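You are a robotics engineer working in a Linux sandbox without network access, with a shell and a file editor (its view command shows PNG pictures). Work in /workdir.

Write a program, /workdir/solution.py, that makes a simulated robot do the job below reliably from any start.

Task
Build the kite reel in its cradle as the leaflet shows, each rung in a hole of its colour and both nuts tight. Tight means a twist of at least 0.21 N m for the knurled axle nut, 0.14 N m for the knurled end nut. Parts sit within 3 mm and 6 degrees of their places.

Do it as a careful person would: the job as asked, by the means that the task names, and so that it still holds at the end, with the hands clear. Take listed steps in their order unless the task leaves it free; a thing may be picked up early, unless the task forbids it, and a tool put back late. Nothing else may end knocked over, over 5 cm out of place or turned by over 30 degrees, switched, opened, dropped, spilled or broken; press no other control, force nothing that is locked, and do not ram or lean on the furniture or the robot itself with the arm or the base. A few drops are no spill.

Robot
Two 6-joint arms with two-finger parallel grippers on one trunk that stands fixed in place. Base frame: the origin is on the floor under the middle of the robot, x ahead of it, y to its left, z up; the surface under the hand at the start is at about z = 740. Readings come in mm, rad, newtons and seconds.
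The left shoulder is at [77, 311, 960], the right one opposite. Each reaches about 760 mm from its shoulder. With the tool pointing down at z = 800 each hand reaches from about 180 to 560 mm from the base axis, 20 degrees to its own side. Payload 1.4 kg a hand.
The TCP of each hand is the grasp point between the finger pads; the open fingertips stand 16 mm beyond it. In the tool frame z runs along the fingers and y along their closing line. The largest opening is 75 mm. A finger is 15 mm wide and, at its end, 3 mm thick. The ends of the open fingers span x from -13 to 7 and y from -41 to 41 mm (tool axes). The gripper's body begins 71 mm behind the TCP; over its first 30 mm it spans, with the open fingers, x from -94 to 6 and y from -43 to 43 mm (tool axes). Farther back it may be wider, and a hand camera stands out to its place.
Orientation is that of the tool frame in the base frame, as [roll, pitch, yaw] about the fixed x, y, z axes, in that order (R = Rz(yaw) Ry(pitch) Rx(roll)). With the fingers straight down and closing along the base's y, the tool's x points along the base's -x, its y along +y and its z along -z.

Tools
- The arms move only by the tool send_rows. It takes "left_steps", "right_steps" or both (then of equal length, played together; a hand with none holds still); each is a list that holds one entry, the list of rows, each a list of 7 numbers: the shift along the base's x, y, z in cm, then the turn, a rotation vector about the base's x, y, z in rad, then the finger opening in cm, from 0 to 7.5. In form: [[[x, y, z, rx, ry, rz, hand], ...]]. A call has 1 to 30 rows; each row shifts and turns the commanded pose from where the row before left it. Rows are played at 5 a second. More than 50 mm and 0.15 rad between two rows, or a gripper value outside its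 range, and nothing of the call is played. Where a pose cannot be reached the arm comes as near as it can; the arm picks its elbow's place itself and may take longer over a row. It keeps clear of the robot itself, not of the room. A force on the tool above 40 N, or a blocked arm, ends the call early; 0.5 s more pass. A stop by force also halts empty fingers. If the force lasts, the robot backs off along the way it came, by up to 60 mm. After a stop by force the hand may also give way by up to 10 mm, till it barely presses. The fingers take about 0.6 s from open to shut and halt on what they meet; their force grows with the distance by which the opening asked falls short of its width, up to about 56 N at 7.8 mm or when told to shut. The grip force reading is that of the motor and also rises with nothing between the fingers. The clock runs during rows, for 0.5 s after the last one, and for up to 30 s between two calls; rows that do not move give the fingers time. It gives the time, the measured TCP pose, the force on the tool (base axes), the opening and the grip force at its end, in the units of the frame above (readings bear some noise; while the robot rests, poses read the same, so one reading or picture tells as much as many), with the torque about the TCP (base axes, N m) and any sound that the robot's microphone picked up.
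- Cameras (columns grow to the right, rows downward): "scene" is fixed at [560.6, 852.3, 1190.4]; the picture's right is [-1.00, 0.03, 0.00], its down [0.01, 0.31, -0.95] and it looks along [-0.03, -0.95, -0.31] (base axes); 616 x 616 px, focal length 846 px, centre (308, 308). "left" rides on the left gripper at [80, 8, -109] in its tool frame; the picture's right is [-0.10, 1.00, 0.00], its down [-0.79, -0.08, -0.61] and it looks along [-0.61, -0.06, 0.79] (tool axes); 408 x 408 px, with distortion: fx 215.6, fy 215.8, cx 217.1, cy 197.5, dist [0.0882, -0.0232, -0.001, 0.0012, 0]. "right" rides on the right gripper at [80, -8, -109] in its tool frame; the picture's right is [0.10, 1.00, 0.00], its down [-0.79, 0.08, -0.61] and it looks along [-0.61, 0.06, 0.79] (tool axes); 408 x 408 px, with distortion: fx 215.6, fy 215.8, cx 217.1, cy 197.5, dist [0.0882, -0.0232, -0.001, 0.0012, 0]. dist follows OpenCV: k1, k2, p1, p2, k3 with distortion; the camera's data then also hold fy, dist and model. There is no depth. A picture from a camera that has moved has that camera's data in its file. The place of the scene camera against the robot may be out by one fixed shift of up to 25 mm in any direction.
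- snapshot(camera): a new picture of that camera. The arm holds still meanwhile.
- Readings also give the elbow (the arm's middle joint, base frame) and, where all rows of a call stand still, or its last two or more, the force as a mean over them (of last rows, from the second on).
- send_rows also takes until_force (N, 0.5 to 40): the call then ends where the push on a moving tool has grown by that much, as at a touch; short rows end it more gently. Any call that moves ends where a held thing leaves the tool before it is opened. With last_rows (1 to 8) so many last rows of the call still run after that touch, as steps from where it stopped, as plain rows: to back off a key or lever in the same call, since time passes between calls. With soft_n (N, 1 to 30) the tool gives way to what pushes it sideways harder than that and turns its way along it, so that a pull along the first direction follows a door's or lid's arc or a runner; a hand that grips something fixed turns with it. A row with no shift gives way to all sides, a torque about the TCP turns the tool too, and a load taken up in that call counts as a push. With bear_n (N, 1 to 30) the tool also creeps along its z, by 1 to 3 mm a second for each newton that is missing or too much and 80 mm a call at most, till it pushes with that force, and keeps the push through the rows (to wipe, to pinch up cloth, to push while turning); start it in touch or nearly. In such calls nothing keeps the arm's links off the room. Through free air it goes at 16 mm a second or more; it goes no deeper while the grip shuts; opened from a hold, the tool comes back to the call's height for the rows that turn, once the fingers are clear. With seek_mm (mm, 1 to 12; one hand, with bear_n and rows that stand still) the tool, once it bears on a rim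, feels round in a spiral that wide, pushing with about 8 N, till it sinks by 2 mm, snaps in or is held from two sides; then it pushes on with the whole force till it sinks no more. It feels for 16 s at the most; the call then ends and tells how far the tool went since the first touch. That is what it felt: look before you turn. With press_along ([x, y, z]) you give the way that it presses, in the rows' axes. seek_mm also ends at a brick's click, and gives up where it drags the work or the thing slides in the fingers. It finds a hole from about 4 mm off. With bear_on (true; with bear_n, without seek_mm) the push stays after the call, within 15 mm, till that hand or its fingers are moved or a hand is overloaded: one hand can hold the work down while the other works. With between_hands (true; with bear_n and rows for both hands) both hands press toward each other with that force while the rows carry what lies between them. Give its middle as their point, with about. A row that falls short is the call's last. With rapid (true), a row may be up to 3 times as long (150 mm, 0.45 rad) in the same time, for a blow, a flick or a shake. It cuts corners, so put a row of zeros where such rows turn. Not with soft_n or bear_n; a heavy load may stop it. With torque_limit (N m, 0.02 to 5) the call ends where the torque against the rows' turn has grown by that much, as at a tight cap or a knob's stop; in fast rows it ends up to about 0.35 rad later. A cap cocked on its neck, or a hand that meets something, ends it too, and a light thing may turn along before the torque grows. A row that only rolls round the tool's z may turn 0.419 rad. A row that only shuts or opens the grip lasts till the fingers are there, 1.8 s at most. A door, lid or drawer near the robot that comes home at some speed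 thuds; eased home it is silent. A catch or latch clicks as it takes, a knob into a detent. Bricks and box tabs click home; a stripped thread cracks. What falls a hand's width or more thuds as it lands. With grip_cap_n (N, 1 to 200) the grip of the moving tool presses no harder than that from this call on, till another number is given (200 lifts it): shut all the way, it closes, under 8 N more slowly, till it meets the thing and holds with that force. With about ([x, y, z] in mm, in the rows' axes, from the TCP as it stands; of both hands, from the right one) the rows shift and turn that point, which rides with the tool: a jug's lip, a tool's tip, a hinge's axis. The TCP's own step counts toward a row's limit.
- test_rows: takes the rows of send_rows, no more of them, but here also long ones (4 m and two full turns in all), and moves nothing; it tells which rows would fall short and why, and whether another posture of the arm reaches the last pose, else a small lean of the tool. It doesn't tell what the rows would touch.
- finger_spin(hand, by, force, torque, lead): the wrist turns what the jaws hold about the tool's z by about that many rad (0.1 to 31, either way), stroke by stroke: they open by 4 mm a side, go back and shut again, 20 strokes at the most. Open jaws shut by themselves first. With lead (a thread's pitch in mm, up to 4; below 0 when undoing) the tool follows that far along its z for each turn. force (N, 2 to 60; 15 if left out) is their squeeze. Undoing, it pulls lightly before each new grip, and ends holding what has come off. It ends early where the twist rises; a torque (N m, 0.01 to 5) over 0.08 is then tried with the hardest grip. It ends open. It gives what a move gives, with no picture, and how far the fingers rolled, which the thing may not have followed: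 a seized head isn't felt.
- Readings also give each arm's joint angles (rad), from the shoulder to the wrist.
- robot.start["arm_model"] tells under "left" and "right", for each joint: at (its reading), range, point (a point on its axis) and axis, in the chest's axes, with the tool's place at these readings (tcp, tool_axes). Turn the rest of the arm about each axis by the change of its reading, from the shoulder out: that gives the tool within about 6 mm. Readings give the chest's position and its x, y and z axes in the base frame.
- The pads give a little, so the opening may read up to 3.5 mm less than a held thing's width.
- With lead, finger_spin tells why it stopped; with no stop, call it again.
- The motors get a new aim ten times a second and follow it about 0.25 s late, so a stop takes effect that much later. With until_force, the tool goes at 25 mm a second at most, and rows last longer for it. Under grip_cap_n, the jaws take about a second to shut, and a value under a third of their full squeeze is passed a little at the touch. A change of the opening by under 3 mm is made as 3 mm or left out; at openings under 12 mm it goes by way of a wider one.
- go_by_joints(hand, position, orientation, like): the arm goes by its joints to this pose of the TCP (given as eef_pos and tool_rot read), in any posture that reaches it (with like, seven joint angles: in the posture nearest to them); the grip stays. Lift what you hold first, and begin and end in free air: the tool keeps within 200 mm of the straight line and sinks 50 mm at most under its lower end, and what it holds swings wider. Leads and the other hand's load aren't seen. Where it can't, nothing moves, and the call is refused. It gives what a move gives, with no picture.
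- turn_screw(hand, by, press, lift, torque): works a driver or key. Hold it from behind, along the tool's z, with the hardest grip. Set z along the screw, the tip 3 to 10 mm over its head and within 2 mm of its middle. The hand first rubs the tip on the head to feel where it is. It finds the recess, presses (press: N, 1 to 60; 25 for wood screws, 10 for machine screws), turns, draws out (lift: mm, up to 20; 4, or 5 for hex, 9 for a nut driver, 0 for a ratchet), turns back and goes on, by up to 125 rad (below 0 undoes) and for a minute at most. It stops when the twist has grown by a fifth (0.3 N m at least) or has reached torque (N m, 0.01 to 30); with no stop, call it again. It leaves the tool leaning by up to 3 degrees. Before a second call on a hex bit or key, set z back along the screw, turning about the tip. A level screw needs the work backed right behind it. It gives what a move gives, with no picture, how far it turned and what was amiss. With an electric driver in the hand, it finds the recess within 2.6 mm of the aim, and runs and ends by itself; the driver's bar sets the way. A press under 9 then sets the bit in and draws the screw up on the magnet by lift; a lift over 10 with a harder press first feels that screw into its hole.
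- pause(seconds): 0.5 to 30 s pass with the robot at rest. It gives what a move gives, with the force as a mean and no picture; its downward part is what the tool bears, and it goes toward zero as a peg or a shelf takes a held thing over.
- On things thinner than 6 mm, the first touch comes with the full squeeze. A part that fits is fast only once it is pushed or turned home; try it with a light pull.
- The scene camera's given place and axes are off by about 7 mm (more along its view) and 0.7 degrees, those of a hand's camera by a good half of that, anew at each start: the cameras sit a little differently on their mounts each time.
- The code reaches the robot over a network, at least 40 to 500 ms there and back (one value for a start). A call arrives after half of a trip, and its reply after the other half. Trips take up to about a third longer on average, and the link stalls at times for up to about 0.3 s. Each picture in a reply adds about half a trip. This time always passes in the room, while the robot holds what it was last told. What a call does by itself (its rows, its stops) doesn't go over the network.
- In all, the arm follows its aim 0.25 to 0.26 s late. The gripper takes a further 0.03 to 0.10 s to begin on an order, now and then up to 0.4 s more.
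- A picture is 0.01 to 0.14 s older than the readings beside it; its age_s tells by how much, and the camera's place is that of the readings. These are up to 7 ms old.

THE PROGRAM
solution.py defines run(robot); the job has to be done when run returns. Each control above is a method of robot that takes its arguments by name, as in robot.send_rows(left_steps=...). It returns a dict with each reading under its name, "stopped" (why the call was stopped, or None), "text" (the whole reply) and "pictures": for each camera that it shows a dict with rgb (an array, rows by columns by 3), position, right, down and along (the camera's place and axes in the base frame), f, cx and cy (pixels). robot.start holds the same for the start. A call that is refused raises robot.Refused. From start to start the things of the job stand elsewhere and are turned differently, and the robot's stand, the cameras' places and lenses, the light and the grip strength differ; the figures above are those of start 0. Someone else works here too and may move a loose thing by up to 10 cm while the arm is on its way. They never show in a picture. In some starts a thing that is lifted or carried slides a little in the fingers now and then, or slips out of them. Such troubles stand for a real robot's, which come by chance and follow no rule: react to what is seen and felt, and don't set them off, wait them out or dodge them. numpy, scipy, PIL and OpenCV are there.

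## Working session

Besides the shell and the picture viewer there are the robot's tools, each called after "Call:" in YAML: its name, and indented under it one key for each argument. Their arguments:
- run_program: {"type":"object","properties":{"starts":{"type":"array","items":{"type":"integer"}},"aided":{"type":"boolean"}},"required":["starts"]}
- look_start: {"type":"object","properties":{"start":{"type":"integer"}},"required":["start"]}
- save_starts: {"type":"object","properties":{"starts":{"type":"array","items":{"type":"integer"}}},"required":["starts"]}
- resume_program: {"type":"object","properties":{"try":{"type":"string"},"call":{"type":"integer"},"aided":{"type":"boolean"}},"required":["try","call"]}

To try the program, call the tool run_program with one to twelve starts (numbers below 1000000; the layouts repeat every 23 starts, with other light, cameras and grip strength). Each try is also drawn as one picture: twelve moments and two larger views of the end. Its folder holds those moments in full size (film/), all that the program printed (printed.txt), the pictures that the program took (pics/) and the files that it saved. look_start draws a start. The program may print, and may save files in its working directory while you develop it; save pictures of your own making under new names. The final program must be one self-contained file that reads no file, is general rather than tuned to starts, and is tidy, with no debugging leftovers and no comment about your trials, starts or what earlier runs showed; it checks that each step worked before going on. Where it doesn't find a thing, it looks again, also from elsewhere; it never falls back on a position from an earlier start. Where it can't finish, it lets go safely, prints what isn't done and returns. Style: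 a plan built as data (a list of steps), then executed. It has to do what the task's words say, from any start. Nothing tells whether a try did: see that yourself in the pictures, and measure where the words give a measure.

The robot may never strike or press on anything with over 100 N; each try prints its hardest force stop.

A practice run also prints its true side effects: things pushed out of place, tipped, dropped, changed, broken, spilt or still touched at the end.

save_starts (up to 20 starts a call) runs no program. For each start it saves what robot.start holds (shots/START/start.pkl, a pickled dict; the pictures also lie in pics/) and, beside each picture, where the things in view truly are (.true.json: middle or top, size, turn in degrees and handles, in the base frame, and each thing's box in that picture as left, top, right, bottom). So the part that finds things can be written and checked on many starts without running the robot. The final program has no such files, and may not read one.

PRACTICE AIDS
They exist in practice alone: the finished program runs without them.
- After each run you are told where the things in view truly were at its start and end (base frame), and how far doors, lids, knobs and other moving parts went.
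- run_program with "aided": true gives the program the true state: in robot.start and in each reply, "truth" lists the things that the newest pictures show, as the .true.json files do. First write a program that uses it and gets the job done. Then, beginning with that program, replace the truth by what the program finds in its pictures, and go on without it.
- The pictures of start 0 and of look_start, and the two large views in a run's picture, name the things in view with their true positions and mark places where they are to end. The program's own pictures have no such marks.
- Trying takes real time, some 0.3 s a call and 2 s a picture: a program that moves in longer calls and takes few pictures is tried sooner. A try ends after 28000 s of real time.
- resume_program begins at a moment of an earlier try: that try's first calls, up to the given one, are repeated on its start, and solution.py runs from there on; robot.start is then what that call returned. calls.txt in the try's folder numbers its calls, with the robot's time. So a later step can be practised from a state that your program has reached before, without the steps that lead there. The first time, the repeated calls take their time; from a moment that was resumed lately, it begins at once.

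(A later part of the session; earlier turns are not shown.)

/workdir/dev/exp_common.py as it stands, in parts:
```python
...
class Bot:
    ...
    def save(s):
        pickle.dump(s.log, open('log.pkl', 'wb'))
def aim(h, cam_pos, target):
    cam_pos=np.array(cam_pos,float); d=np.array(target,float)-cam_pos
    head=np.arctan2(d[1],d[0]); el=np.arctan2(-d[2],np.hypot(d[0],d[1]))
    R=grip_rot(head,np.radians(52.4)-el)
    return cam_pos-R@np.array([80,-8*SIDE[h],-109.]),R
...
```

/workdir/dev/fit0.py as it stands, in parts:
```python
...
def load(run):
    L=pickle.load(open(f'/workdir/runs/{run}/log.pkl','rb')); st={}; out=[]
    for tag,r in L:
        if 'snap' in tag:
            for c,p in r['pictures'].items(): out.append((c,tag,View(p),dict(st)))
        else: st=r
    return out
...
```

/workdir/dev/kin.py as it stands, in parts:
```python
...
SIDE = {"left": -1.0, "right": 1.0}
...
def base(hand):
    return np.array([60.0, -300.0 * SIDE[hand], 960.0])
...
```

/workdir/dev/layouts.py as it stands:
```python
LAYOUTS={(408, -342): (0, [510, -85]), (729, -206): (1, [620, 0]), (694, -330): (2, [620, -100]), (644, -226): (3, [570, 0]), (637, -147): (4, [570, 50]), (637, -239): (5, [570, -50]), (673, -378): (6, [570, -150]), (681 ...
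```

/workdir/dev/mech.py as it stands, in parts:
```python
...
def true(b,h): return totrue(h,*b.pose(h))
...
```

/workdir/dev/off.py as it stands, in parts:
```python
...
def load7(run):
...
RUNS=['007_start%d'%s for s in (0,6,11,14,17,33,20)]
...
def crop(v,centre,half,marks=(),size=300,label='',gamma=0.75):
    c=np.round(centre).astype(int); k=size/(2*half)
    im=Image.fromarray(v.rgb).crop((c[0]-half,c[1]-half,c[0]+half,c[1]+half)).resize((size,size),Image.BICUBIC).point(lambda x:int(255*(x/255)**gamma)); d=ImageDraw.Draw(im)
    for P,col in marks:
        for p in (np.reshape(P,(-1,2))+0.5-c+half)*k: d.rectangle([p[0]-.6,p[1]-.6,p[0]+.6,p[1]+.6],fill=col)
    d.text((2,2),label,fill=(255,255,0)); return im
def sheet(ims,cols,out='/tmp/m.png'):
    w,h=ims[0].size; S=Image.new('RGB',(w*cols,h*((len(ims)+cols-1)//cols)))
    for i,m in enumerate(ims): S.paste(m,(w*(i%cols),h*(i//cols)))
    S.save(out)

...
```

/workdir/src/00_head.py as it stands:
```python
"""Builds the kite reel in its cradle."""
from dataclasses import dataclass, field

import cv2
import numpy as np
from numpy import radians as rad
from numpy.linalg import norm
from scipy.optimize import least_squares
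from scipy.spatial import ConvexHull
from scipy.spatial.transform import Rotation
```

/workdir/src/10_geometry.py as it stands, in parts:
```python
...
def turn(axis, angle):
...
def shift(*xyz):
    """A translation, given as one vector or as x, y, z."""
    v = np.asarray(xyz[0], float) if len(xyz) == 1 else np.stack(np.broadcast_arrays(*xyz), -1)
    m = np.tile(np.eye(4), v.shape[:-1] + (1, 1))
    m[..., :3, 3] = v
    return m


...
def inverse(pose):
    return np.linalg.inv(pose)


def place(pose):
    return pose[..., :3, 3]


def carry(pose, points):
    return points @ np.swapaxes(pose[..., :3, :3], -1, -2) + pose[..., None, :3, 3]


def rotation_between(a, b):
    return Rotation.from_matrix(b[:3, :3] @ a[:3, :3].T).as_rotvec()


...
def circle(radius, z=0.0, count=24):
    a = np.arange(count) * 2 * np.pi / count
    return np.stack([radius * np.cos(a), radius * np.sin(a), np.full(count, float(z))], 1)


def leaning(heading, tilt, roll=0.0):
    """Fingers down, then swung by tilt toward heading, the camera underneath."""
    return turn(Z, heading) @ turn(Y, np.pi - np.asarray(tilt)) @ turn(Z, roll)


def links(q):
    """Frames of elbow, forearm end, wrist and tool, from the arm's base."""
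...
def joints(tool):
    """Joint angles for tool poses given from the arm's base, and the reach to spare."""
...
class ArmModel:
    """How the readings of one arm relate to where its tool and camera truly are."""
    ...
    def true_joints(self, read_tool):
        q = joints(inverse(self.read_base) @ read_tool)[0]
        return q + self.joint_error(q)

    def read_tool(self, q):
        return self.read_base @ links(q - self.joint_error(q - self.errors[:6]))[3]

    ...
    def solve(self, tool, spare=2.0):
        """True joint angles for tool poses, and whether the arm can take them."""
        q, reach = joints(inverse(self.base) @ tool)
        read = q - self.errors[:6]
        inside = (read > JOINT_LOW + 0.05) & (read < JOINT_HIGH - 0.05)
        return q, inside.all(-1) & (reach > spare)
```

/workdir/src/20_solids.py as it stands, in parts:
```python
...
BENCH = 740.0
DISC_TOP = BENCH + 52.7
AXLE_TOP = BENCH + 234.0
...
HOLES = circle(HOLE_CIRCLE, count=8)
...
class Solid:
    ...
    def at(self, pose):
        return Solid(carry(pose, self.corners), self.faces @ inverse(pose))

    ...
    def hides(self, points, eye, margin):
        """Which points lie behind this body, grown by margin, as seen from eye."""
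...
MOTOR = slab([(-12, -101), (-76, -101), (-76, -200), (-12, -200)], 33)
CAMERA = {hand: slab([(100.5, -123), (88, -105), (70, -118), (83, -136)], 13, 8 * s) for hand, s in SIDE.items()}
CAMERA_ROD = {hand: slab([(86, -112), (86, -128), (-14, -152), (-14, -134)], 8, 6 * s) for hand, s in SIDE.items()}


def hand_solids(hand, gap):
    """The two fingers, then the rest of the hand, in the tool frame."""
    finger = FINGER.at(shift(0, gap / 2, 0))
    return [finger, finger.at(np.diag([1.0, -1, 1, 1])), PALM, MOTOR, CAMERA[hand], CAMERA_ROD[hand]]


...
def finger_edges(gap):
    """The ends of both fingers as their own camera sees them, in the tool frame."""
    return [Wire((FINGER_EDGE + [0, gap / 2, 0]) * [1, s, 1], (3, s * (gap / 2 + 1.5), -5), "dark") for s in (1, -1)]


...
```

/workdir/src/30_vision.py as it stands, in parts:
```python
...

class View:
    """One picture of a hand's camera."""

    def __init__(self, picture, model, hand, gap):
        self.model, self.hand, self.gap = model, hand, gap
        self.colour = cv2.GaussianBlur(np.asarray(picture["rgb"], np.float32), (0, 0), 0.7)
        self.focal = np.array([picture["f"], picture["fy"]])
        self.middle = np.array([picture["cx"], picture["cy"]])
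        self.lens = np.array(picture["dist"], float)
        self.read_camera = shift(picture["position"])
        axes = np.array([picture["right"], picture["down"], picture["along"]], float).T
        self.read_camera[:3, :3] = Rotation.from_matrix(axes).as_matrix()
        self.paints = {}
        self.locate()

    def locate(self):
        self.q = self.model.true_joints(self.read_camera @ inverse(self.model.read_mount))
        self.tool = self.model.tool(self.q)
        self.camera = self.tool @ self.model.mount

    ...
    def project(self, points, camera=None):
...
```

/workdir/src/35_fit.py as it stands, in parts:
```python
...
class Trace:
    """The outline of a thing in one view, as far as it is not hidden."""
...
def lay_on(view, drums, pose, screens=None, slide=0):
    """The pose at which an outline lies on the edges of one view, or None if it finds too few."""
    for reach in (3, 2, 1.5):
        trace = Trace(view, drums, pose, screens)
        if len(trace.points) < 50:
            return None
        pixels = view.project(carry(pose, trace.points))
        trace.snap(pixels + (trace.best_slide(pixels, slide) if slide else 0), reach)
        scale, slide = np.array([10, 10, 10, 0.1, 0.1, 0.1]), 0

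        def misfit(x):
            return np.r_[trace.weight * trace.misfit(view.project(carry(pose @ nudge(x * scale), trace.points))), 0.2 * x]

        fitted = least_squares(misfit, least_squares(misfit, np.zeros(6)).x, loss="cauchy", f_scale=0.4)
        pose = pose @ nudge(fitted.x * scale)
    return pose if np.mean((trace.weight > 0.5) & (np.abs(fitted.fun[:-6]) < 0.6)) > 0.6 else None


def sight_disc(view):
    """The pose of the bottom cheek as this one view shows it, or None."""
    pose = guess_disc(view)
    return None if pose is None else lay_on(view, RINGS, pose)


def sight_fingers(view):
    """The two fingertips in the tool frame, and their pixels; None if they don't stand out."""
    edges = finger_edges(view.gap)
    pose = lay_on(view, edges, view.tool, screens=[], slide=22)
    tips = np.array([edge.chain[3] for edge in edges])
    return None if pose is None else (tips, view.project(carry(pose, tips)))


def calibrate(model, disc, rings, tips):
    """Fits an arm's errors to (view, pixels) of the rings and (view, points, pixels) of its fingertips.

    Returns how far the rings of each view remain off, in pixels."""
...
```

View /tmp/m.png

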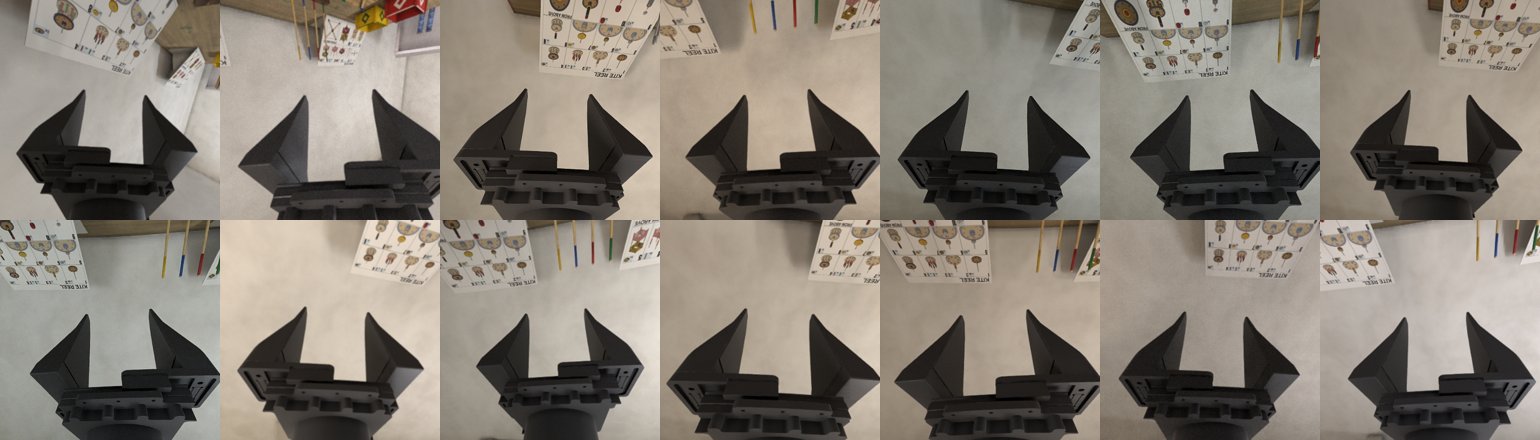

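```bash
cd /workdir; cat > src/50_arm.py <<'E'


# ----------------------------------------------------------------------------
# Moving an arm
# ----------------------------------------------------------------------------
class Trouble(Exception):
    """A step did not go as it should."""


class Dropped(Trouble):
    """The held part has left the fingers."""


LINK_RADIUS = 42.0
ROOMY = 30.0
RANDOM = np.random.default_rng(0)


def line(first, last, step):
    """Poses along the straight way between two, the first left out."""
    swing = rotation_between(first, last)
    count = int(np.ceil(max(norm(place(last) - place(first)), 200 * norm(swing), 1e-6) / step))
    share = np.arange(1, count + 1)[:, None] / count
    poses = shift(place(first) + share * (place(last) - place(first)))
    poses[:, :3, :3] = Rotation.from_rotvec(share * swing).as_matrix() @ first[:3, :3]
    return poses


class Arm:
    """One arm, in true coordinates. What it carries is its load, at the pose grasp in the tool frame."""

    def __init__(self, robot, hand):
        self.robot, self.hand, self.model = robot, hand, ArmModel(hand)
        self.load, self.grasp = None, None
        self.note(robot.start)
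        self.aim, self.opening = self.read, min(self.gap, 75.0)
        self.model.read_mount = inverse(self.read) @ camera_pose(robot.start["pictures"][hand])
        self.model.set(self.model.errors)

    def note(self, reply):
        self.read = shift(reply[self.hand + "_eef_pos"])
        self.read[:3, :3] = Rotation.from_euler("xyz", reply[self.hand + "_tool_rot"]).as_matrix()
        self.gap, self.squeeze = reply[self.hand + "_finger_gap"], reply[self.hand + "_finger_force"]
        self.moment = np.array(reply[self.hand + "_moment"], float)

    @property
    def q(self):
        return self.model.true_joints(self.read)

    @property
    def tool(self):
        return self.model.tool(self.q)

    @property
    def aimed(self):
        return self.model.tool(self.model.true_joints(self.aim))

    def bearing(self, points):
        away = np.asarray(points)[..., :2] - place(self.model.base)[:2]
        return np.arctan2(away[..., 1], away[..., 0])

    def posture(self, swing, reach, height, tilt):
        """Joint angles with the tool in line with the arm, from the arm's base."""
        return joints(turn(Z, swing) @ shift(reach, 0, height) @ leaning(0, tilt))[0]

    def solids(self, gap=None):
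        carried = self.load.solids(self.grasp) if self.load else []
        return hand_solids(self.hand, self.gap if gap is None else gap) + carried

    def bones(self, q):
        """Shoulder, elbow, forearm end and wrist."""
        frames = [self.model.base @ frame for frame in links(q)[:3]]
        return np.stack([0 * place(frames[0]) + place(self.model.base)] + [place(frame) for frame in frames], -2)

    def points(self, q=None):
        """The arm as an obstacle to the other one."""
        q = self.q if q is None else q
        bones = self.bones(q)
        spine = np.vstack([np.linspace(a, b, 8) for a, b in zip(bones, bones[1:])])
        skin = (spine[:, None] + LINK_RADIUS * np.r_[np.eye(3), -np.eye(3)]).reshape(-1, 3)
        corners = [(solid.corners[:, None] + solid.corners).reshape(-1, 3) / 2 for solid in self.solids()]
        return np.vstack([skin, carry(self.model.tool(q), np.unique(np.vstack(corners).round(-1), axis=0))])

    def clearance(self, q, cloud, solids=None):
        """For each set of joint angles, the least room between the arm and the cloud or the bench."""
        solids = self.solids() if solids is None else solids
        q = np.atleast_2d(q)
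        if len(q) > 200:
            return np.concatenate([self.clearance(part, cloud, solids) for part in np.array_split(q, 2)])
        tool = self.model.tool(q)
        corners = np.vstack([solid.corners for solid in solids])
        world = carry(tool, corners)
        room = np.minimum(world[..., 2].min(-1) - BENCH, ROOMY)
        near = cloud[((cloud > world.min((0, 1)) - ROOMY) & (cloud < world.max((0, 1)) + ROOMY)).all(-1)]
        local = carry(inverse(tool), near)
        pose, point = np.nonzero(((local > corners.min(0) - ROOMY) & (local < corners.max(0) + ROOMY)).all(-1))
        local = local[pose, point]
        for solid in solids:
            np.minimum.at(room, pose, solid.distance(local))
        tall = cloud[cloud[:, 2] > BENCH + 75][::2]
        bones = self.bones(q)
        for a, b in zip(bones.swapaxes(0, 1)[1:], bones.swapaxes(0, 1)[2:]) if len(tall) else ():
            away, along = tall - a[:, None], (b - a)[:, None]
            share = np.clip((away * along).sum(-1, keepdims=True) / (along**2).sum(-1, keepdims=True), 0, 1)
            room = np.minimum(room, norm(away - share * along, axis=-1).min(-1) - LINK_RADIUS)
        return room

    def play(self, q, openings=None, hold=0, **options):
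        """Sends the arm through these joint angles, from where it was last aimed."""
        reads = [self.aim, *self.model.read_tool(np.reshape(q, (-1, 6)))]
        rows = []
        for a, b, opening in zip(reads, reads[1:], openings or [self.opening] * len(reads)):
            step = np.r_[(place(b) - place(a)) / 10, rotation_between(a, b)]
            count = int(max(norm(step[:3]) / 4.5, norm(step[3:]) / 0.14)) + 1
            self.opening = opening
            rows += [np.r_[step / count, opening / 10].tolist()] * count
        rows += [[0.0] * 6 + [self.opening / 10]] * hold
        self.aim = reads[-1]
        for first in range(0, len(rows), 30):
            reply = self.robot.send_rows(**{self.hand + "_steps": [rows[first:first + 30]]}, **options)
            self.note(reply)
            if reply["stopped"]:
                self.aim = self.read
                self.check_load()
                raise Trouble(f"the {self.hand} arm was stopped: {reply['stopped']}")
        self.check_load()

    def check_load(self):
        if self.load and self.gap < 0.5 * self.load.kind.width:
            raise Dropped(f"the {self.load.kind.name} slipped out of the fingers")

    def set_fingers(self, opening, **options):
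        if opening != self.opening or options:
            self.opening = float(opening)
            self.play(np.empty((0, 6)), hold=1, **options)

    def slide(self, tool, step=12.0, hold=0):
        """A straight move of the aim."""
        q, possible = self.model.solve(line(self.aimed, tool, step), spare=0.0)
        if not possible[-1]:
            raise Trouble(f"the {self.hand} arm cannot reach that far")
        self.play(q, hold=hold)

    def settle(self, tool, step=12.0, within=1.0, tries=3):
        """A straight move through free air that ends where the tool is measured to be there."""
        for _ in range(tries):
            self.aim = self.read
            self.slide(tool, step, hold=1)
            if norm((place(self.tool) - place(tool)) * [1, 1, 0.7]) < within:
                break
        self.aim = self.read

    def retreats(self, q):
        """Postures nearer to the shoulder and higher than q, with the tool turned alike."""
        back, up = (grid.ravel() for grid in np.meshgrid([0, 60, 140, 240], [0, 50, 120, 200, 280]))
        tools = shift(-back * np.cos(q[0]), -back * np.sin(q[0]), up) @ self.model.tool(q)
        vias, possible = self.model.solve(tools[1:])
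        return vias[possible & (place(tools[1:])[:, 2] < BENCH + 380)]

    def between(self, a, b, step):
        """Joint angles from a to b, easing in and out."""
        length = max(norm(place(self.model.tool(a)) - place(self.model.tool(b))), 260 * np.abs(b - a).max())
        share = np.linspace(0, 1, int(1.4 * length / step) + 3)[1:, None]
        return a + (b - a) * share**2 * (3 - 2 * share)

    def route(self, goal, cloud, margin):
        """The shortest chain of postures to the goal that keeps the margin, or None."""
        ends = np.array([self.q, goal])
        vias = np.vstack([self.retreats(q) for q in ends] + [self.posture(q[0], 300, 90, 1.0)[None] for q in ends])
        nodes = np.vstack([ends, vias[self.clearance(vias, cloud) > 0.6 * margin]])
        spots, spare = place(self.model.tool(nodes)), self.clearance(ends, cloud)
        cost = 80 + norm(spots[:, None] - spots, axis=-1) + 120 * norm(nodes[:, None] - nodes, axis=-1)
        checked = set()
        while True:
            total, before = dijkstra(cost, indices=1, return_predecessors=True)
            if np.isinf(total[0]):
                return None
            chain = [0]
            while chain[-1] != 1:
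                chain.append(before[chain[-1]])
            fresh = [pair for pair in zip(chain, chain[1:]) if pair not in checked]
            if not fresh:
                return nodes[chain]
            i, j = fresh[0]
            q = self.between(nodes[i], nodes[j], 16)
            gone = norm(place(self.model.tool(q))[:, None] - spots[:2], axis=-1)
            if np.any(self.clearance(q, cloud) < np.minimum(margin, (spare - 1.5 + 0.15 * gone).min(-1))):
                cost[i, j] = cost[j, i] = np.inf
            checked |= {(i, j), (j, i)}

    def travel(self, goal, cloud, margin=20.0):
        chain = self.route(goal, cloud, margin)
        chain = self.route(goal, cloud, margin / 2.5) if chain is None else chain
        if chain is None:
            raise Trouble(f"the {self.hand} arm has no clear way")
        self.aim = self.read
        step = 32.0 if self.load else 44.0
        self.play(np.vstack([self.between(a, b, step) for a, b in zip(chain, chain[1:])]), hold=2)
        self.aim = self.read

    def look(self):
        picture = self.robot.snapshot(camera=self.hand)["pictures"][self.hand]
        return View(picture, self.model, self.hand, self.gap)

    def viewpoints(self, points, distance, elevation, azimuth, roll=0.0, count=3000):
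        """Joint angles from which the camera sees all the points. Each range is (low, high)."""
        distance, elevation, azimuth, sway, dip, roll = (
            RANDOM.uniform(*span, count) for span in (distance, elevation, azimuth, (-0.7, 0.7), (0, 0.65), (-roll, roll)))
        ray = np.stack([np.cos(elevation) * np.cos(azimuth), np.cos(elevation) * np.sin(azimuth), -np.sin(elevation)], -1)
        tools = leaning(azimuth + sway, CAMERA_SQUINT + dip - elevation, roll)
        tools[:, :3, 3] = points.mean(0) - distance[:, None] * ray - place(tools @ self.model.mount)
        q, possible = self.model.solve(tools, spare=5.0)
        q, tools = q[possible], tools[possible]
        ahead = carry(inverse(tools @ self.model.mount), points)
        seen = (np.abs(ahead[..., :2]) < 0.72 * ahead[..., 2:]).all(-1)
        for solid in self.solids()[:3]:
            seen &= ~solid.hides(carry(inverse(tools), points), place(self.model.mount), 4.0)
        return q[seen.all(-1)]
E
cat > src/60_survey.py <<'E'


# ----------------------------------------------------------------------------
# Getting to know the arms and the bench
# ----------------------------------------------------------------------------
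PARKED = (0.0, 230, 70, 0.3)
FACING_WALL = (0.0, 400, 150, 1.2)
# Postures to look over the bench from: inward swing, reach, height over the shoulder, tilt.
NEAR_LOOKS = [(0.0, 330, 80, 0.15), (0.45, 360, 80, 0.25), (0.9, 380, 80, 0.3)]
FAR_LOOKS = [(0.65, 520, 60, 0.55), (0.3, 530, 40, 0.55), (0.0, 510, 60, 0.5)]


class Workshop:
    """The two arms and all that is known about the bench."""

    def __init__(self, robot):
        self.arms = [Arm(robot, hand) for hand in ("right", "left")]
        self.disc = None
        self.views = []

    def other(self, arm):
        return self.arms[arm is self.arms[0]]

    def cloud(self, arm):
        reel = [] if self.disc is None else [carry(self.disc, REEL_POINTS)]
        return np.vstack([self.other(arm).points()] + reel)

    def strike(self, arm, posture):
        swing, *rest = posture
        arm.travel(arm.posture(-SIDE[arm.hand] * swing, *rest), self.cloud(arm))

    def park(self, arm):
        self.strike(arm, PARKED)

    def ring_pixels(self, view):
        """Where the rings lie in a view, numbered as in the other views; None if they don't show."""
        seen = sight_disc(view)
        if seen is None:
            return None
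        if self.disc is None:
            self.disc = shift(*place(seen)[:2], DISC_TOP) @ turn(Z, np.arctan2(seen[1, 0], seen[0, 0]))
        quarters = np.round(rotation_between(seen, self.disc)[2] / (np.pi / 2))
        return view.project(carry(seen @ turn(Z, quarters * np.pi / 2), HOLES))

    def calibrate_arm(self, arm):
        """Finds the arm's errors from its own fingertips and from the rings, coming nearer as they get known."""
        tips, rings = [], []

        def look():
            self.views.append(arm.look())
            pixels = self.ring_pixels(self.views[-1])
            rings.extend([] if pixels is None else [(self.views[-1], pixels)])

        def refit():
            while len(rings) > 5 and (off := calibrate(arm.model, self.disc, rings, tips)).max() > 0.4:
                del rings[off.argmax()]
            if len(rings) <= 5:
                calibrate(arm.model, self.disc, rings, tips)

        for swing in (0.0, 0.4, -0.3):
            self.strike(arm, (swing, *FACING_WALL[1:]))
            for opening in (75, 36):
                arm.set_fingers(opening)
                view = arm.look()
                seen = sight_fingers(view)
                tips += [] if seen is None else [(view, *seen)]
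            if len(tips) >= 2:
                break
        arm.set_fingers(0)
        for posture in NEAR_LOOKS + [(swing, 400, 110, 0.55) for swing in (0.3, 0.6, 0.9, 0.0)]:
            if posture in NEAR_LOOKS or not rings:
                self.strike(arm, posture)
                look()
        if not rings or not tips:
            raise Trouble(f"the {arm.hand} camera does not find the reel or its own fingers")
        for distance, margin in [((270, 340), 30)] * 2 + [((210, 280), 20)] * 3 + [((170, 230), 10)] * 8:
            if len(rings) >= 9 and margin == 10:
                break
            refit()
            bearing = arm.bearing(place(self.disc))
            q = arm.viewpoints(carry(self.disc, 1.2 * HOLES), distance, rad([25, 70]), bearing + rad([-45, 45]), roll=0.5)
            wide = self.cloud(arm) + [0, 0, margin]
            wide = np.vstack([wide + offset for offset in circle(margin, count=4)])
            q = q[:400][(arm.clearance(q[:400], wide) > 25) & (place(arm.model.tool(q[:400]))[:, 2] > BENCH + 125 + margin)]
            if len(q):
                novelty = norm((q[:, None] - [view.q for view, _ in rings]) * [2, 1, 1, 1, 1, 0.7], axis=-1).min(-1)
                arm.travel(q[novelty.argmax()], wide)
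                look()
        if len(rings) < 6:
            raise Trouble(f"the {arm.hand} camera sees the reel too poorly")
        refit()
        for posture in FAR_LOOKS:
            self.strike(arm, posture)
            self.views.append(arm.look())
        self.park(arm)
        for view in self.views:
            view.locate()
E
python - <<'E'
import re
p='/workdir/src/30_vision.py'; s=open(p).read()
s=s.replace('''class View:''','''def camera_pose(picture):
    pose = shift(picture["position"])
    axes = np.array([picture["right"], picture["down"], picture["along"]], float).T
    pose[:3, :3] = Rotation.from_matrix(axes).as_matrix()
    return pose


class View:''')
s=s.replace('''        self.read_camera = shift(picture["position"])
        axes = np.array([picture["right"], picture["down"], picture["along"]], float).T
        self.read_camera[:3, :3] = Rotation.from_matrix(axes).as_matrix()
''','''        self.read_camera = camera_pose(picture)
''')
open(p,'w').write(s)
p='/workdir/src/00_head.py'; s=open(p).read()
s=s.replace("from scipy.spatial import","from scipy.sparse.csgraph import dijkstra\nfrom scipy.spatial import"); open(p,'w').write(s)
p='/workdir/src/20_solids.py'; s=open(p).read()
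s=s.replace('''def hand_solids''','''CAMERA_SQUINT = rad(52.4)


def hand_solids''').replace('''for hand, s in SIDE.items()}


CAMERA_SQUINT''','''for hand, s in SIDE.items()}
CAMERA_SQUINT''')
s+='''REEL_POINTS = np.vstack([np.outer(np.arange(0, AXLE_TOP - DISC_TOP + 2, 4), [0, 0, 1]),
                         circle(75, count=60), circle(50, count=30), circle(25, count=12)])
'''
open(p,'w').write(s)
E
cat > /tmp/t.py <<'E'
import sys; sys.path.insert(0,'dev')
from off import *
ims=[]
for r in RUNS:
    info,M,V=load7(r)
    for v in V:
        if 'fingers' in v.tag and v.gap>20:
            f=sight_fingers(v); edges=finger_edges(v.gap); nom=v.project(np.array([e.chain[3] for e in edges]),v.model.mount)
            g=np.log(v.colour[...,1]+8)
            print(r,v.hand,v.gap,v.focal[0],None if f is None else (f[1]-nom).ravel(), np.exp(np.percentile(g[:200],70))-8, v.colour[250,int(nom[0,0])+15])
E
python /tmp/t.py
```

```text
007_start0 right 75.0 215.6 [-5.42  1.38 -3.05  0.86] 170.05469 [37.94 35.46 33.34]
007_start0 right 36.0 215.6 [-4.65  1.69 -4.12  1.56] 179.01605 [40.63 38.41 35.5 ]
007_start0 left 75.0 215.6 [9.9  0.42 2.34 2.21] 187.85455 [207.13 199.83 190.06]
007_start0 left 36.0 215.6 None 191.88713 [140.55 132.6  127.72]
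007_start6 right 75.0 215.6 [ 1.54 -0.58 -0.93 -0.99] 171.69557 [35.63 32.12 27.35]
007_start6 right 36.0 215.6 [ 1.05 -0.36 -0.44 -0.51] 160.55708 [37.16 33.47 28.35]
007_start6 left 75.0 215.6 [-1.57  0.98 -3.59  1.69] 167.96695 [52.17 45.32 39.38]
007_start6 left 36.0 215.6 [-1.68  1.65 -3.12  1.74] 160.59889 [62.65 54.27 46.51]
007_start11 right 75.0 215.6 [2.76 2.84 3.03 2.26] 143.37572 [28.74 28.44 25.44]
007_start11 right 35.9 215.6 [2.91 2.96 2.57 2.79] 136.97462 [32.55 31.73 28.66]
007_start11 left 75.0 215.6 [3.68 0.99 2.57 2.21] 161.86096 [51.83 50.54 44.64]
007_start11 left 35.9 215.6 [3.62 1.76 2.61 2.17] 168.76259 [54.44 52.5  47.78]
007_start14 right 75.1 215.6 [1.59 0.9  7.72 1.91] 153.54659 [32.97 29.43 25.82]
007_start14 right 36.0 215.6 [3.14 1.35 5.61 1.92] 160.38423 [39.49 36.17 31.12]
007_start14 left 75.1 215.6 [ 3.07 -0.39  2.92 -0.72] 166.28014 [47.46 46.98 45.23]
007_start14 left 36.0 215.6 [ 3.08 -0.22  2.73 -0.33] 163.0119 [55.23 54.75 51.96]
007_start17 right 74.9 215.6 [-0.27 -3.65  0.35 -4.  ] 202.98491 [48.31 44.06 38.14]
007_start17 right 36.1 215.6 [-0.01 -3.21 -0.03 -3.26] 187.56079 [50.6  46.38 40.88]
007_start17 left 74.9 215.6 [-5.12 -0.53  1.72 -1.1 ] 176.16687 [56.76 52.55 48.4 ]
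007_start17 left 36.1 215.6 [-3.06 -0.43  0.03 -0.7 ] 177.68947 [64.84 61.53 57.28]
007_start33 right 74.9 215.6 [ 2.15  0.41 -0.96 -0.26] 171.23099 [38.74 34.54 29.72]
007_start33 right 36.1 215.6 [ 4.59  0.22  1.27 -0.02] 152.1077 [37.34 33.51 29.33]
007_start33 left 74.9 215.6 [-3.33  1.88 -5.26  2.76] 155.76775 [48.25 43.43 39.06]
007_start33 left 36.1 215.6 [-5.29  2.09 -8.02  2.43] 147.09212 [54.42 49.54 44.62]
007_start20 right 75.1 215.6 [-3.68  4.97 -0.69  5.32] 156.07344 [36.43 33.62 29.86]
007_start20 right 36.0 215.6 [-2.66  5.31 -1.69  5.45] 153.65508 [38.1  33.03 30.58]
007_start20 left 75.1 215.6 [-1.19  5.44 -0.51  5.17] 194.21103 [53.87 50.1  47.92]
007_start20 left 36.0 215.6 [-0.73  5.63 -0.84  5.57] 179.91039 [59.88 55.82 52.88]
```

```bash
cd /workdir; cat > /tmp/t.py <<'E'
import sys; sys.path.insert(0,'dev')
from off import *
ims=[]
for r in ['007_start33','007_start0']:
    info,M,V=load7(r)
    for v in V:
        if 'fingers' in v.tag and v.gap>20 and (r[-1]=='3' or v.hand=='left'):
            edges=finger_edges(v.gap); pose=lay_on(v,edges,v.tool,screens=[],slide=22)
            t=Trace(v,edges,v.tool,[]); P=v.project(carry(v.tool if pose is None else pose,t.points))
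            ims.append(crop(v,P.mean(0),80,[(P,(255,0,0))],size=480,label=f'{r} {v.hand} {v.gap} {pose is None}'))
sheet(ims,3)
E
python /tmp/t.py
```

```text
(no output)
```

View /tmp/m.png

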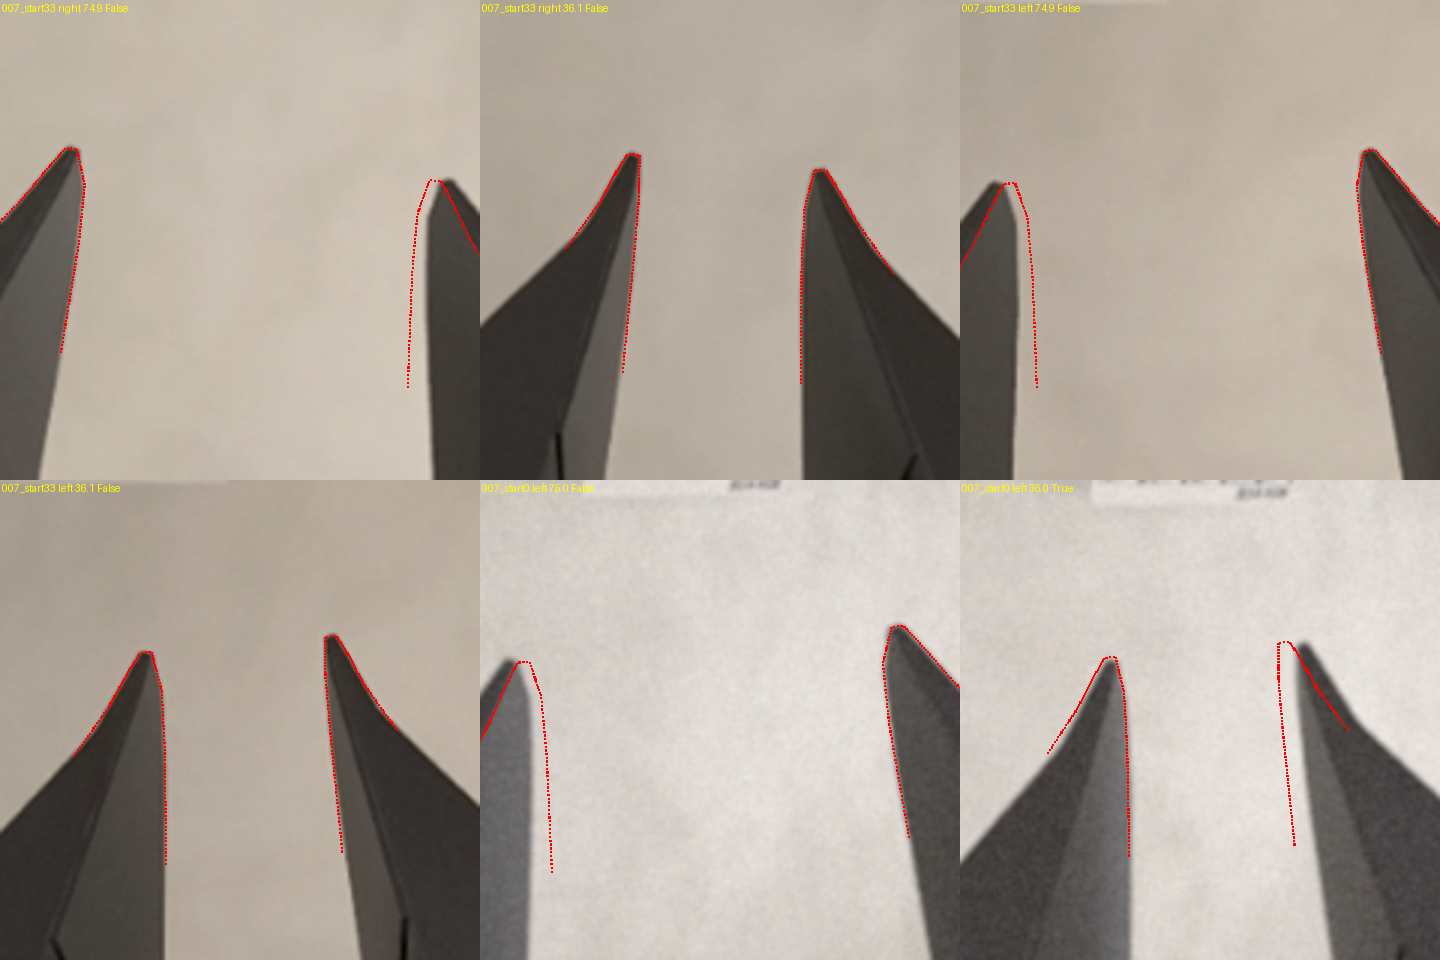

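```bash
cd /workdir; python - <<'E'
p='/workdir/src/35_fit.py'; s=open(p).read()
a=s.index('def sight_fingers'); b=s.index('def calibrate')
s=s[:a]+'''def sight_fingers(view):
    """The two fingertips in the tool frame, and their pixels; None if they don't stand out."""
    edges = finger_edges(view.gap)
    poses = [lay_on(view, [edge], view.tool, screens=[], slide=22) for edge in edges]
    if any(pose is None for pose in poses):
        return None
    tips = np.array([edge.chain[3] for edge in edges])
    return tips, np.vstack([view.project(carry(pose, tip[None])) for pose, tip in zip(poses, tips)])


'''+s[b:]
s=s.replace("len(trace.points) < 50","len(trace.points) < 40")
open(p,'w').write(s)
E
cat > /tmp/t.py <<'E'
import sys; sys.path.insert(0,'dev')
from off import *
for r in RUNS:
    info,M,V=load7(r); o=[]
    for v in V:
        if 'fingers' in v.tag and v.gap>20:
            f=sight_fingers(v); edges=finger_edges(v.gap); nom=v.project(np.array([e.chain[3] for e in edges]),v.model.mount)
            o.append(None if f is None else np.r_[(f[1]-nom).mean(0),np.diff(f[1]-nom,axis=0)[0]].round(1).tolist())
    print(r,o)
E
python /tmp/t.py
cat > dev/harness.py <<'E'


# ---- dev harness (not part of the final program) ----
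import pickle as _pk, time as _tm, traceback as _tb
class _Rec:
    def __init__(s, robot):
        s._r = robot; s.start = robot.start; s.Refused = robot.Refused; s.log = [('start', {}, robot.start)]; s.n = 0
    def __getattr__(s, name):
        def call(**kw):
            rep = getattr(s._r, name)(**kw); s.n += 1
            s.log.append((name, kw, {k: v for k, v in rep.items() if k != 'text' or rep.get('stopped') or 'icrophone' in v or 'ound' in v})); return rep
        return call
def _save(rec, extra=None):
    _pk.dump(rec.log, open('log.pkl', 'wb'))
    if extra is not None: _pk.dump(extra, open('extra.pkl', 'wb'))
E
cat > dev/r1.py <<'E'
def run(robot):
    import os
    rec=_Rec(robot); t=_tm.process_time()
    w=Workshop(rec)
    try:
        for arm in w.arms: w.park(arm)
        for arm in w.arms: w.calibrate_arm(arm)
    except Exception: print(_tb.format_exc()[-600:])
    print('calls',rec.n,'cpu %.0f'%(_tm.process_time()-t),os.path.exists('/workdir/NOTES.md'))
    _save(rec,dict(disc=w.disc,errors={a.hand:a.model.errors for a in w.arms}))
E
cat > tools/build.sh <<'E'
#!/bin/sh
cd /workdir; cat src/[0-9]*.py > solution.py
for f in "$@"; do cat dev/$f.py >> solution.py; done
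python -m pyflakes solution.py 2>/dev/null | grep -v 'imported but\|redefinition' ; python -c "compile(open('solution.py').read(),'s','exec')"; wc -l solution.py
E
chmod +x tools/build.sh; tools/build.sh harness r1
```

```text
007_start0 [[-4.3, 1.2, 3.1, -0.3], [-4.5, 2.1, 0.5, 1.2], [3.3, 1.0, -10.9, 1.0], [3.3, 1.3, -5.8, 0.7]]
007_start6 [[0.2, -0.4, -2.0, 0.1], [0.1, -0.2, -0.9, -0.0], [-2.6, 1.6, -1.1, 0.2], [-2.4, 1.6, -1.0, 0.0]]
007_start11 [[2.8, 3.0, 0.9, -0.0], [2.6, 3.1, 0.1, -0.1], [3.1, 2.1, -0.4, 0.6], [3.3, 2.2, -0.5, 0.5]]
007_start14 [[4.6, 1.5, 6.5, 1.3], [4.2, 1.6, 2.7, 0.5], [3.1, -0.2, 0.6, -0.5], [3.0, -0.1, 0.1, -0.2]]
007_start17 [[-0.1, -3.8, 1.0, -0.2], [-0.1, -3.4, 0.2, 0.6], [-1.6, -0.7, 7.4, -0.9], [-1.3, -0.7, 3.3, -0.3]]
007_start33 [[3.0, -0.1, -6.3, -0.2], [2.8, 0.1, -2.7, -0.0], [-6.7, 2.2, -4.8, 0.1], [-6.6, 2.3, -2.6, 0.3]]
007_start20 [[-2.5, 5.2, 3.7, 0.5], [-2.3, 5.3, 1.2, -0.2], [-0.8, 5.6, 1.2, -0.8], [-0.7, 5.5, 0.2, -0.3]]
840 solution.py
```

Call:
run_program:
  starts: [7]
  aided: true

```text
start 7: the program ran to its end; ended at 144 s after 64 calls; force stops 0; side effects: none; picture: runs/019_start7/film.png
truly, at the start (base frame, mm): red rung middle [454.0, 353.0, 782.0], turned -102.0 degrees; green rung middle [445.0, 312.0, 782.0], turned -102.0 degrees; red rung middle [427.0, 230.0, 782.0], turned -102.0 degrees; green rung middle [483.0, 261.0, 782.0], turned -102.0 degrees; red rung middle [492.0, 302.0, 782.0], turned -102.0 degrees; green rung middle [436.0, 271.0, 782.0], turned -102.0 degrees; red rung middle [474.0, 220.0, 782.0], turned -102.0 degrees; green rung middle [501.0, 343.0, 782.0], turned -102.0 degrees; top cheek middle [681.0, -154.0, 752.0], turned -98.0 degrees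; hub tube middle [712.0, 125.0, 765.0], turned 72.0 degrees; steel washer middle [481.0, -115.0, 757.0], turned -93.0 degrees; finger guard middle [625.0, 255.0, 757.0], turned -91.0 degrees; rubber sleeve middle [758.0, 342.0, 775.0], turned -146.0 degrees; nylon washer middle [477.0, -215.0, 757.0], turned -93.0 degrees; knurled axle nut middle [561.0, -264.0, 747.0], turned -16.0 degrees; knurled end nut middle [377.0, -191.0, 749.0], turned 109.0 degrees
truly, at the end (base frame, mm): red rung middle [454.0, 353.0, 782.0], turned -102.0 degrees; green rung middle [445.0, 312.0, 782.0], turned -102.0 degrees; red rung middle [427.0, 230.0, 782.0], turned -102.0 degrees; green rung middle [483.0, 261.0, 782.0], turned -102.0 degrees; red rung middle [492.0, 302.0, 782.0], turned -102.0 degrees; green rung middle [436.0, 271.0, 782.0], turned -102.0 degrees; red rung middle [474.0, 220.0, 782.0], turned -102.0 degrees; green rung middle [501.0, 343.0, 782.0], turned -102.0 degrees; top cheek middle [681.0, -154.0, 752.0], turned -98.0 degrees; hub tube middle [712.0, 125.0, 765.0], turned 72.0 degrees; steel washer middle [481.0, -115.0, 757.0], turned -93.0 degrees; finger guard middle [625.0, 255.0, 757.0], turned -91.0 degrees; rubber sleeve middle [758.0, 342.0, 775.0], turned -146.0 degrees; nylon washer middle [477.0, -215.0, 757.0], turned -93.0 degrees; knurled axle nut middle [561.0, -264.0, 747.0], turned -16.0 degrees; knurled end nut middle [377.0, -191.0, 749.0], turned 109.0 degrees
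calls 64 cpu 7 True
```

```bash
cd /workdir; cat dev/layouts.py | head -c 600; cat > dev/off2.py <<'E'
import glob,pickle,sys,time,os
for f in sorted(glob.glob('/workdir/src/[0-9]*.py')): exec(compile(open(f).read(),f,'exec'))
exec(open('/workdir/dev/layouts.py').read())
np.set_printoptions(linewidth=200,suppress=True,precision=2)
from PIL import Image, ImageDraw
import json
class Fake:
    def __init__(s,start): s.start=start
def start_truth(start):
    lay=start%23; T={}
    for c in ['scene','left','right']:
        for t in json.load(open(f'/workdir/shots/{lay}/pics/000_{c}.true.json'))['things']: T[(t['name'],tuple(t['centre']))]=t
    return list(T.values())
def true_disc(start):
    lay=start%23; xy=[v[1] for v in LAYOUTS.values() if v[0]==lay][0]
    return shift(xy[0],xy[1],DISC_TOP)@turn(Z,rad(-45) if lay==0 else 0)
def load(run,upto=None):
    """workshop with calibrated arms and all views, and the transform true frame -> own frame"""
    L=pickle.load(open(f'/workdir/runs/{run}/log.pkl','rb')); E=pickle.load(open(f'/workdir/runs/{run}/extra.pkl','rb'))
    w=Workshop(Fake(L[0][2])); w.disc=E['disc']; A={a.hand:a for a in w.arms}; w.log=L; w.start=int(run.split('start')[1])
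    for h in A: A[h].model.set(E['errors'][h])
    for n,(name,kw,r) in enumerate(L[1:upto],1):
        if name=='snapshot':
            h=kw['camera']; v=View(r['pictures'][h],A[h].model,h,A[h].gap); v.rgb=r['pictures'][h]['rgb']; v.n=n; v.truth=r.get('truth'); w.views.append(v)
        elif 'left_eef_pos' in r:
            for a in w.arms: a.note(r)
    d=true_disc(w.start); d=d@turn(Z,np.round(rotation_between(d,w.disc)[2]/(np.pi/2))*np.pi/2)
    w.G=w.disc@inverse(d); w.truth=start_truth(w.start)
    for t in w.truth: t['at']=carry(w.G,np.array([t['centre']],float))[0]
    return w
def crop(v,centre,half,marks=(),size=300,label='',gamma=0.75):
    c=np.round(centre).astype(int); k=size/(2*half)
    im=Image.fromarray(v.rgb).crop((c[0]-half,c[1]-half,c[0]+half,c[1]+half)).resize((size,size),Image.BICUBIC).point(lambda x:int(255*(x/255)**gamma)); d=ImageDraw.Draw(im)
    for P,col in marks:
        for p in (np.reshape(P,(-1,2))+0.5-c+half)*k: d.rectangle([p[0]-.6,p[1]-.6,p[0]+.6,p[1]+.6],fill=col)
    d.text((2,2),label,fill=(255,255,0)); return im
def sheet(ims,cols,out='/tmp/m.png'):
    w,h=ims[0].size; S=Image.new('RGB',(w*cols,h*((len(ims)+cols-1)//cols)))
    for i,m in enumerate(ims): S.paste(m,(w*(i%cols),h*(i//cols)))
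    S.save(out)
E
cat > /tmp/t.py <<'E'
import sys; sys.path.insert(0,'dev')
from off2 import *
w=load('019_start7'); print(place(w.G),np.degrees(rotation_between(np.eye(4),w.G)))
for a in w.arms: e=a.model.errors; print(a.hand,np.degrees(e[:6]),e[6:12],np.degrees(e[12:]))
P=np.array([t['at'] for t in w.truth])
sheet([crop(v,(204,204),204,[(v.project(P),(255,0,255))],size=240,label=f'{v.n} {v.hand}') for v in w.views if v.gap<20],6)
E
python /tmp/t.py
```

```text
LAYOUTS={(408, -342): (0, [510, -85]), (729, -206): (1, [620, 0]), (694, -330): (2, [620, -100]), (644, -226): (3, [570, 0]), (637, -147): (4, [570, 50]), (637, -239): (5, [570, -50]), (673, -378): (6, [570, -150]), (681, -154): (7, [570, 50]), (666, -171): (8, [570, 50]), (646, -274): (9, [570, -50]), (707, -251): (10, [620, 0]), (709, -192): (11, [620, 50]), (681, -274): (12, [570, 0]), (684, -212): (13, [570, 0]), (695, -236): (14, [620, 0]), (757, -238): (15, [620, 0]), (680, -191): (16, [570, 50]), (704, -313): (17, [620, -100]), (700, -305): (18, [620, -100]), (642, -232): (19, [570, 0])[-22.58 -36.47   0.  ] [0.   0.   4.11]
right [ 4.22  0.67 -0.39 -1.15  0.22  4.14] [ -5.92 -34.33   3.56   0.9   -4.96  -0.99] [0.17 0.21 0.16 0.36 0.13]
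left [ 4.26  0.04  0.19  3.53 -0.47  0.8 ] [-28.08 -34.25  -0.96   2.08  -0.07  -6.93] [-0.15 -0.03 -0.18  0.37  0.2 ]
```

View /tmp/m.png

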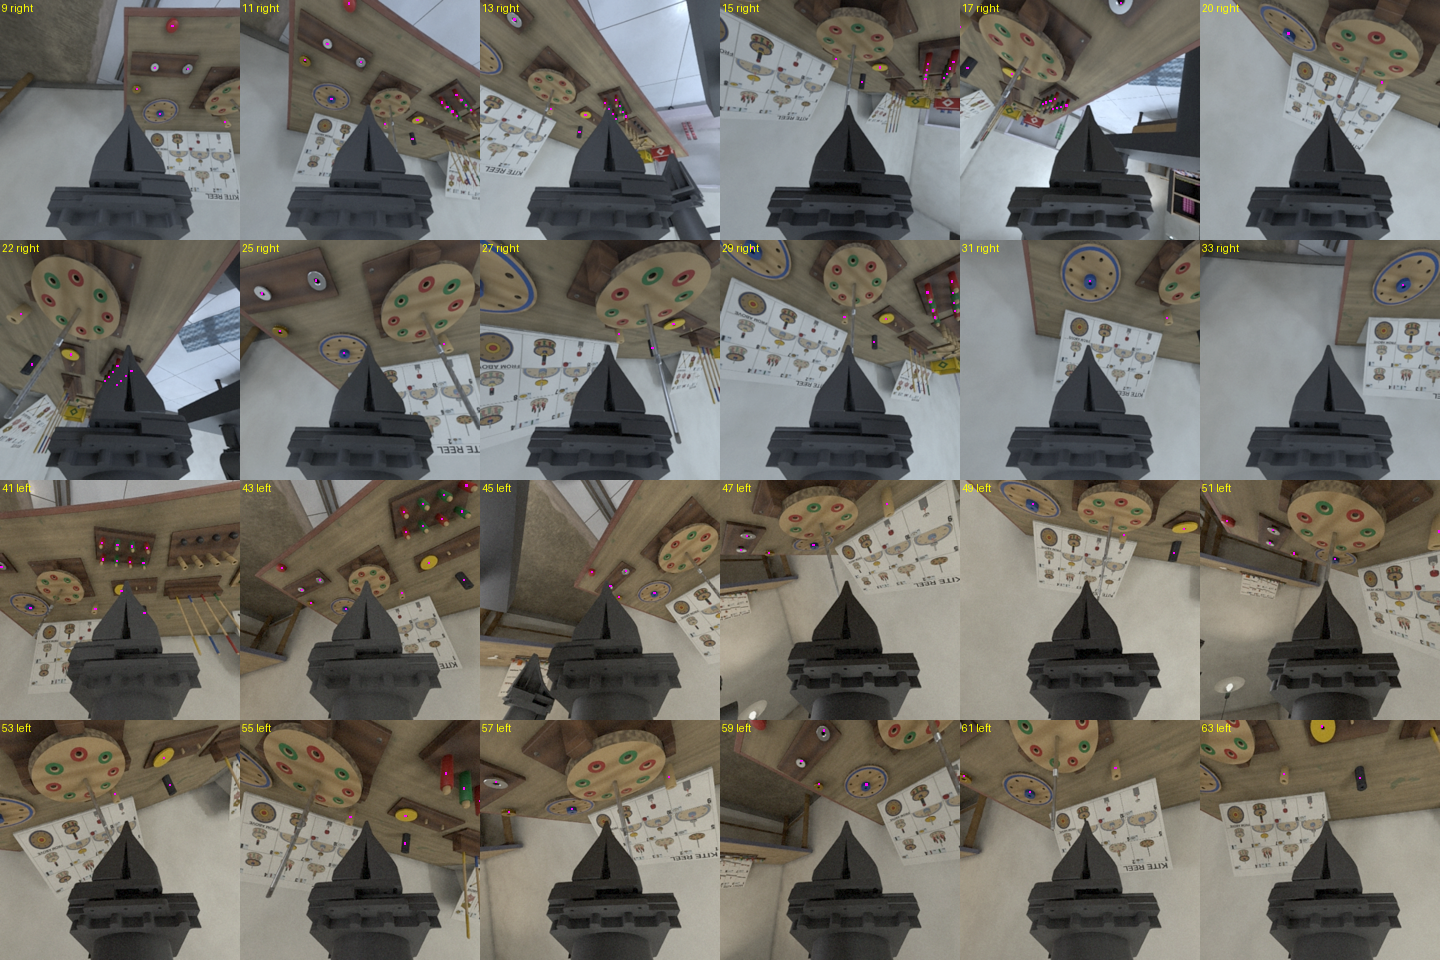

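```bash
cd /workdir; cat > /tmp/t.py <<'E'
import sys; sys.path.insert(0,'dev')
from off2 import *
import itertools
w=load('019_start7')
for a in w.arms: a.model.set(ArmModel.EXPECTED); a.gap=0
G=np.array([(x,y,755) for x in range(300,821,30) for y in range(-420,421,30)],float)
def cover(p):
    tot=[]
    for a in w.arms:
        T=a.model.tool(a.posture(-SIDE[a.hand]*p[0],*p[1:])); C=T@a.model.mount
        L=carry(inverse(C),G); s=(np.abs(L[:,:2])<0.8*L[:,2:]).all(1)
        for so in a.solids()[:3]: s&=~so.hides(carry(inverse(T),G),place(a.model.mount),5)
        tot.append(s*np.minimum(1,(330/norm(L,axis=1))**3))
    return sum(tot)
def ok(p):
    T=turn(Z,p[0])@shift(p[1],0,p[2])@leaning(0,p[3]); q,r=joints(T); return r>15 and (q>JOINT_LOW+.15).all() and (q<JOINT_HIGH-.15).all()
C=[p for p in itertools.product(np.arange(-0.2,1,0.15),range(280,541,40),(50,80),np.arange(-0.2,0.8,0.1)) if ok(p)]
cv=np.array([cover(p) for p in C]); near=np.array([p[1]<=370 and p[2]>=80 for p in C])
f=lambda t:np.sqrt(np.minimum(t,3)+0.01).sum(-1)
sel=[0]*6
for it in range(4):
    for k in range(6):
        base=sum(cv[s] for i,s in enumerate(sel) if i!=k and s); sc=f(base+cv)
        if k<2: sc=np.where(near,sc,-1)
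        for i,s in enumerate(sel):
            if i!=k and s: sc-=25*(norm((np.array(C)-C[s])*[400,1,1,100],axis=1)<70)
        sel[k]=sc.argmax()
print([np.round(C[s],2).tolist() for s in sel]); print(sum(cv[s] for s in sel).reshape(18,29)[::2,::2].round(1))
E
python /tmp/t.py
```

```text
[[0.25, 280.0, 80.0, 0.3], [0.4, 360.0, 80.0, 0.4], [0.25, 360.0, 50.0, 0.2], [0.25, 480.0, 50.0, 0.4], [0.4, 280.0, 50.0, 0.1], [-0.05, 280.0, 50.0, 0.1]]
[[0.7 0.8 0.8 1.5 1.6 2.  1.4 1.7 1.4 2.  1.6 1.5 0.8 0.8 0.7]
 [0.6 1.3 1.9 2.1 2.8 3.1 2.9 3.4 2.9 2.8 2.8 2.1 1.9 1.2 0.6]
 [1.4 1.6 2.5 2.7 2.8 3.6 3.4 3.1 3.4 3.3 2.8 2.7 2.5 1.6 0.9]
 [1.7 2.  2.2 2.9 3.1 2.6 2.6 4.3 2.6 2.6 3.1 2.9 2.2 2.  1.3]
 [1.5 2.  1.9 2.5 3.4 3.  3.2 3.2 3.2 2.9 3.4 2.5 1.9 1.6 1.2]
 [1.2 1.4 2.3 2.4 2.9 2.  2.7 2.6 2.7 2.  2.9 2.4 2.2 1.4 1.2]
 [0.8 1.6 1.8 2.  1.6 1.7 1.8 2.2 1.8 1.7 1.6 2.  1.8 1.6 0.8]
 [1.  1.4 1.5 1.6 1.2 1.4 1.3 0.8 1.3 1.4 1.2 1.6 1.5 1.3 1. ]
 [0.9 1.1 1.2 1.3 1.1 0.9 0.8 0.7 0.8 0.9 1.1 1.2 1.2 1.1 0.8]]
```

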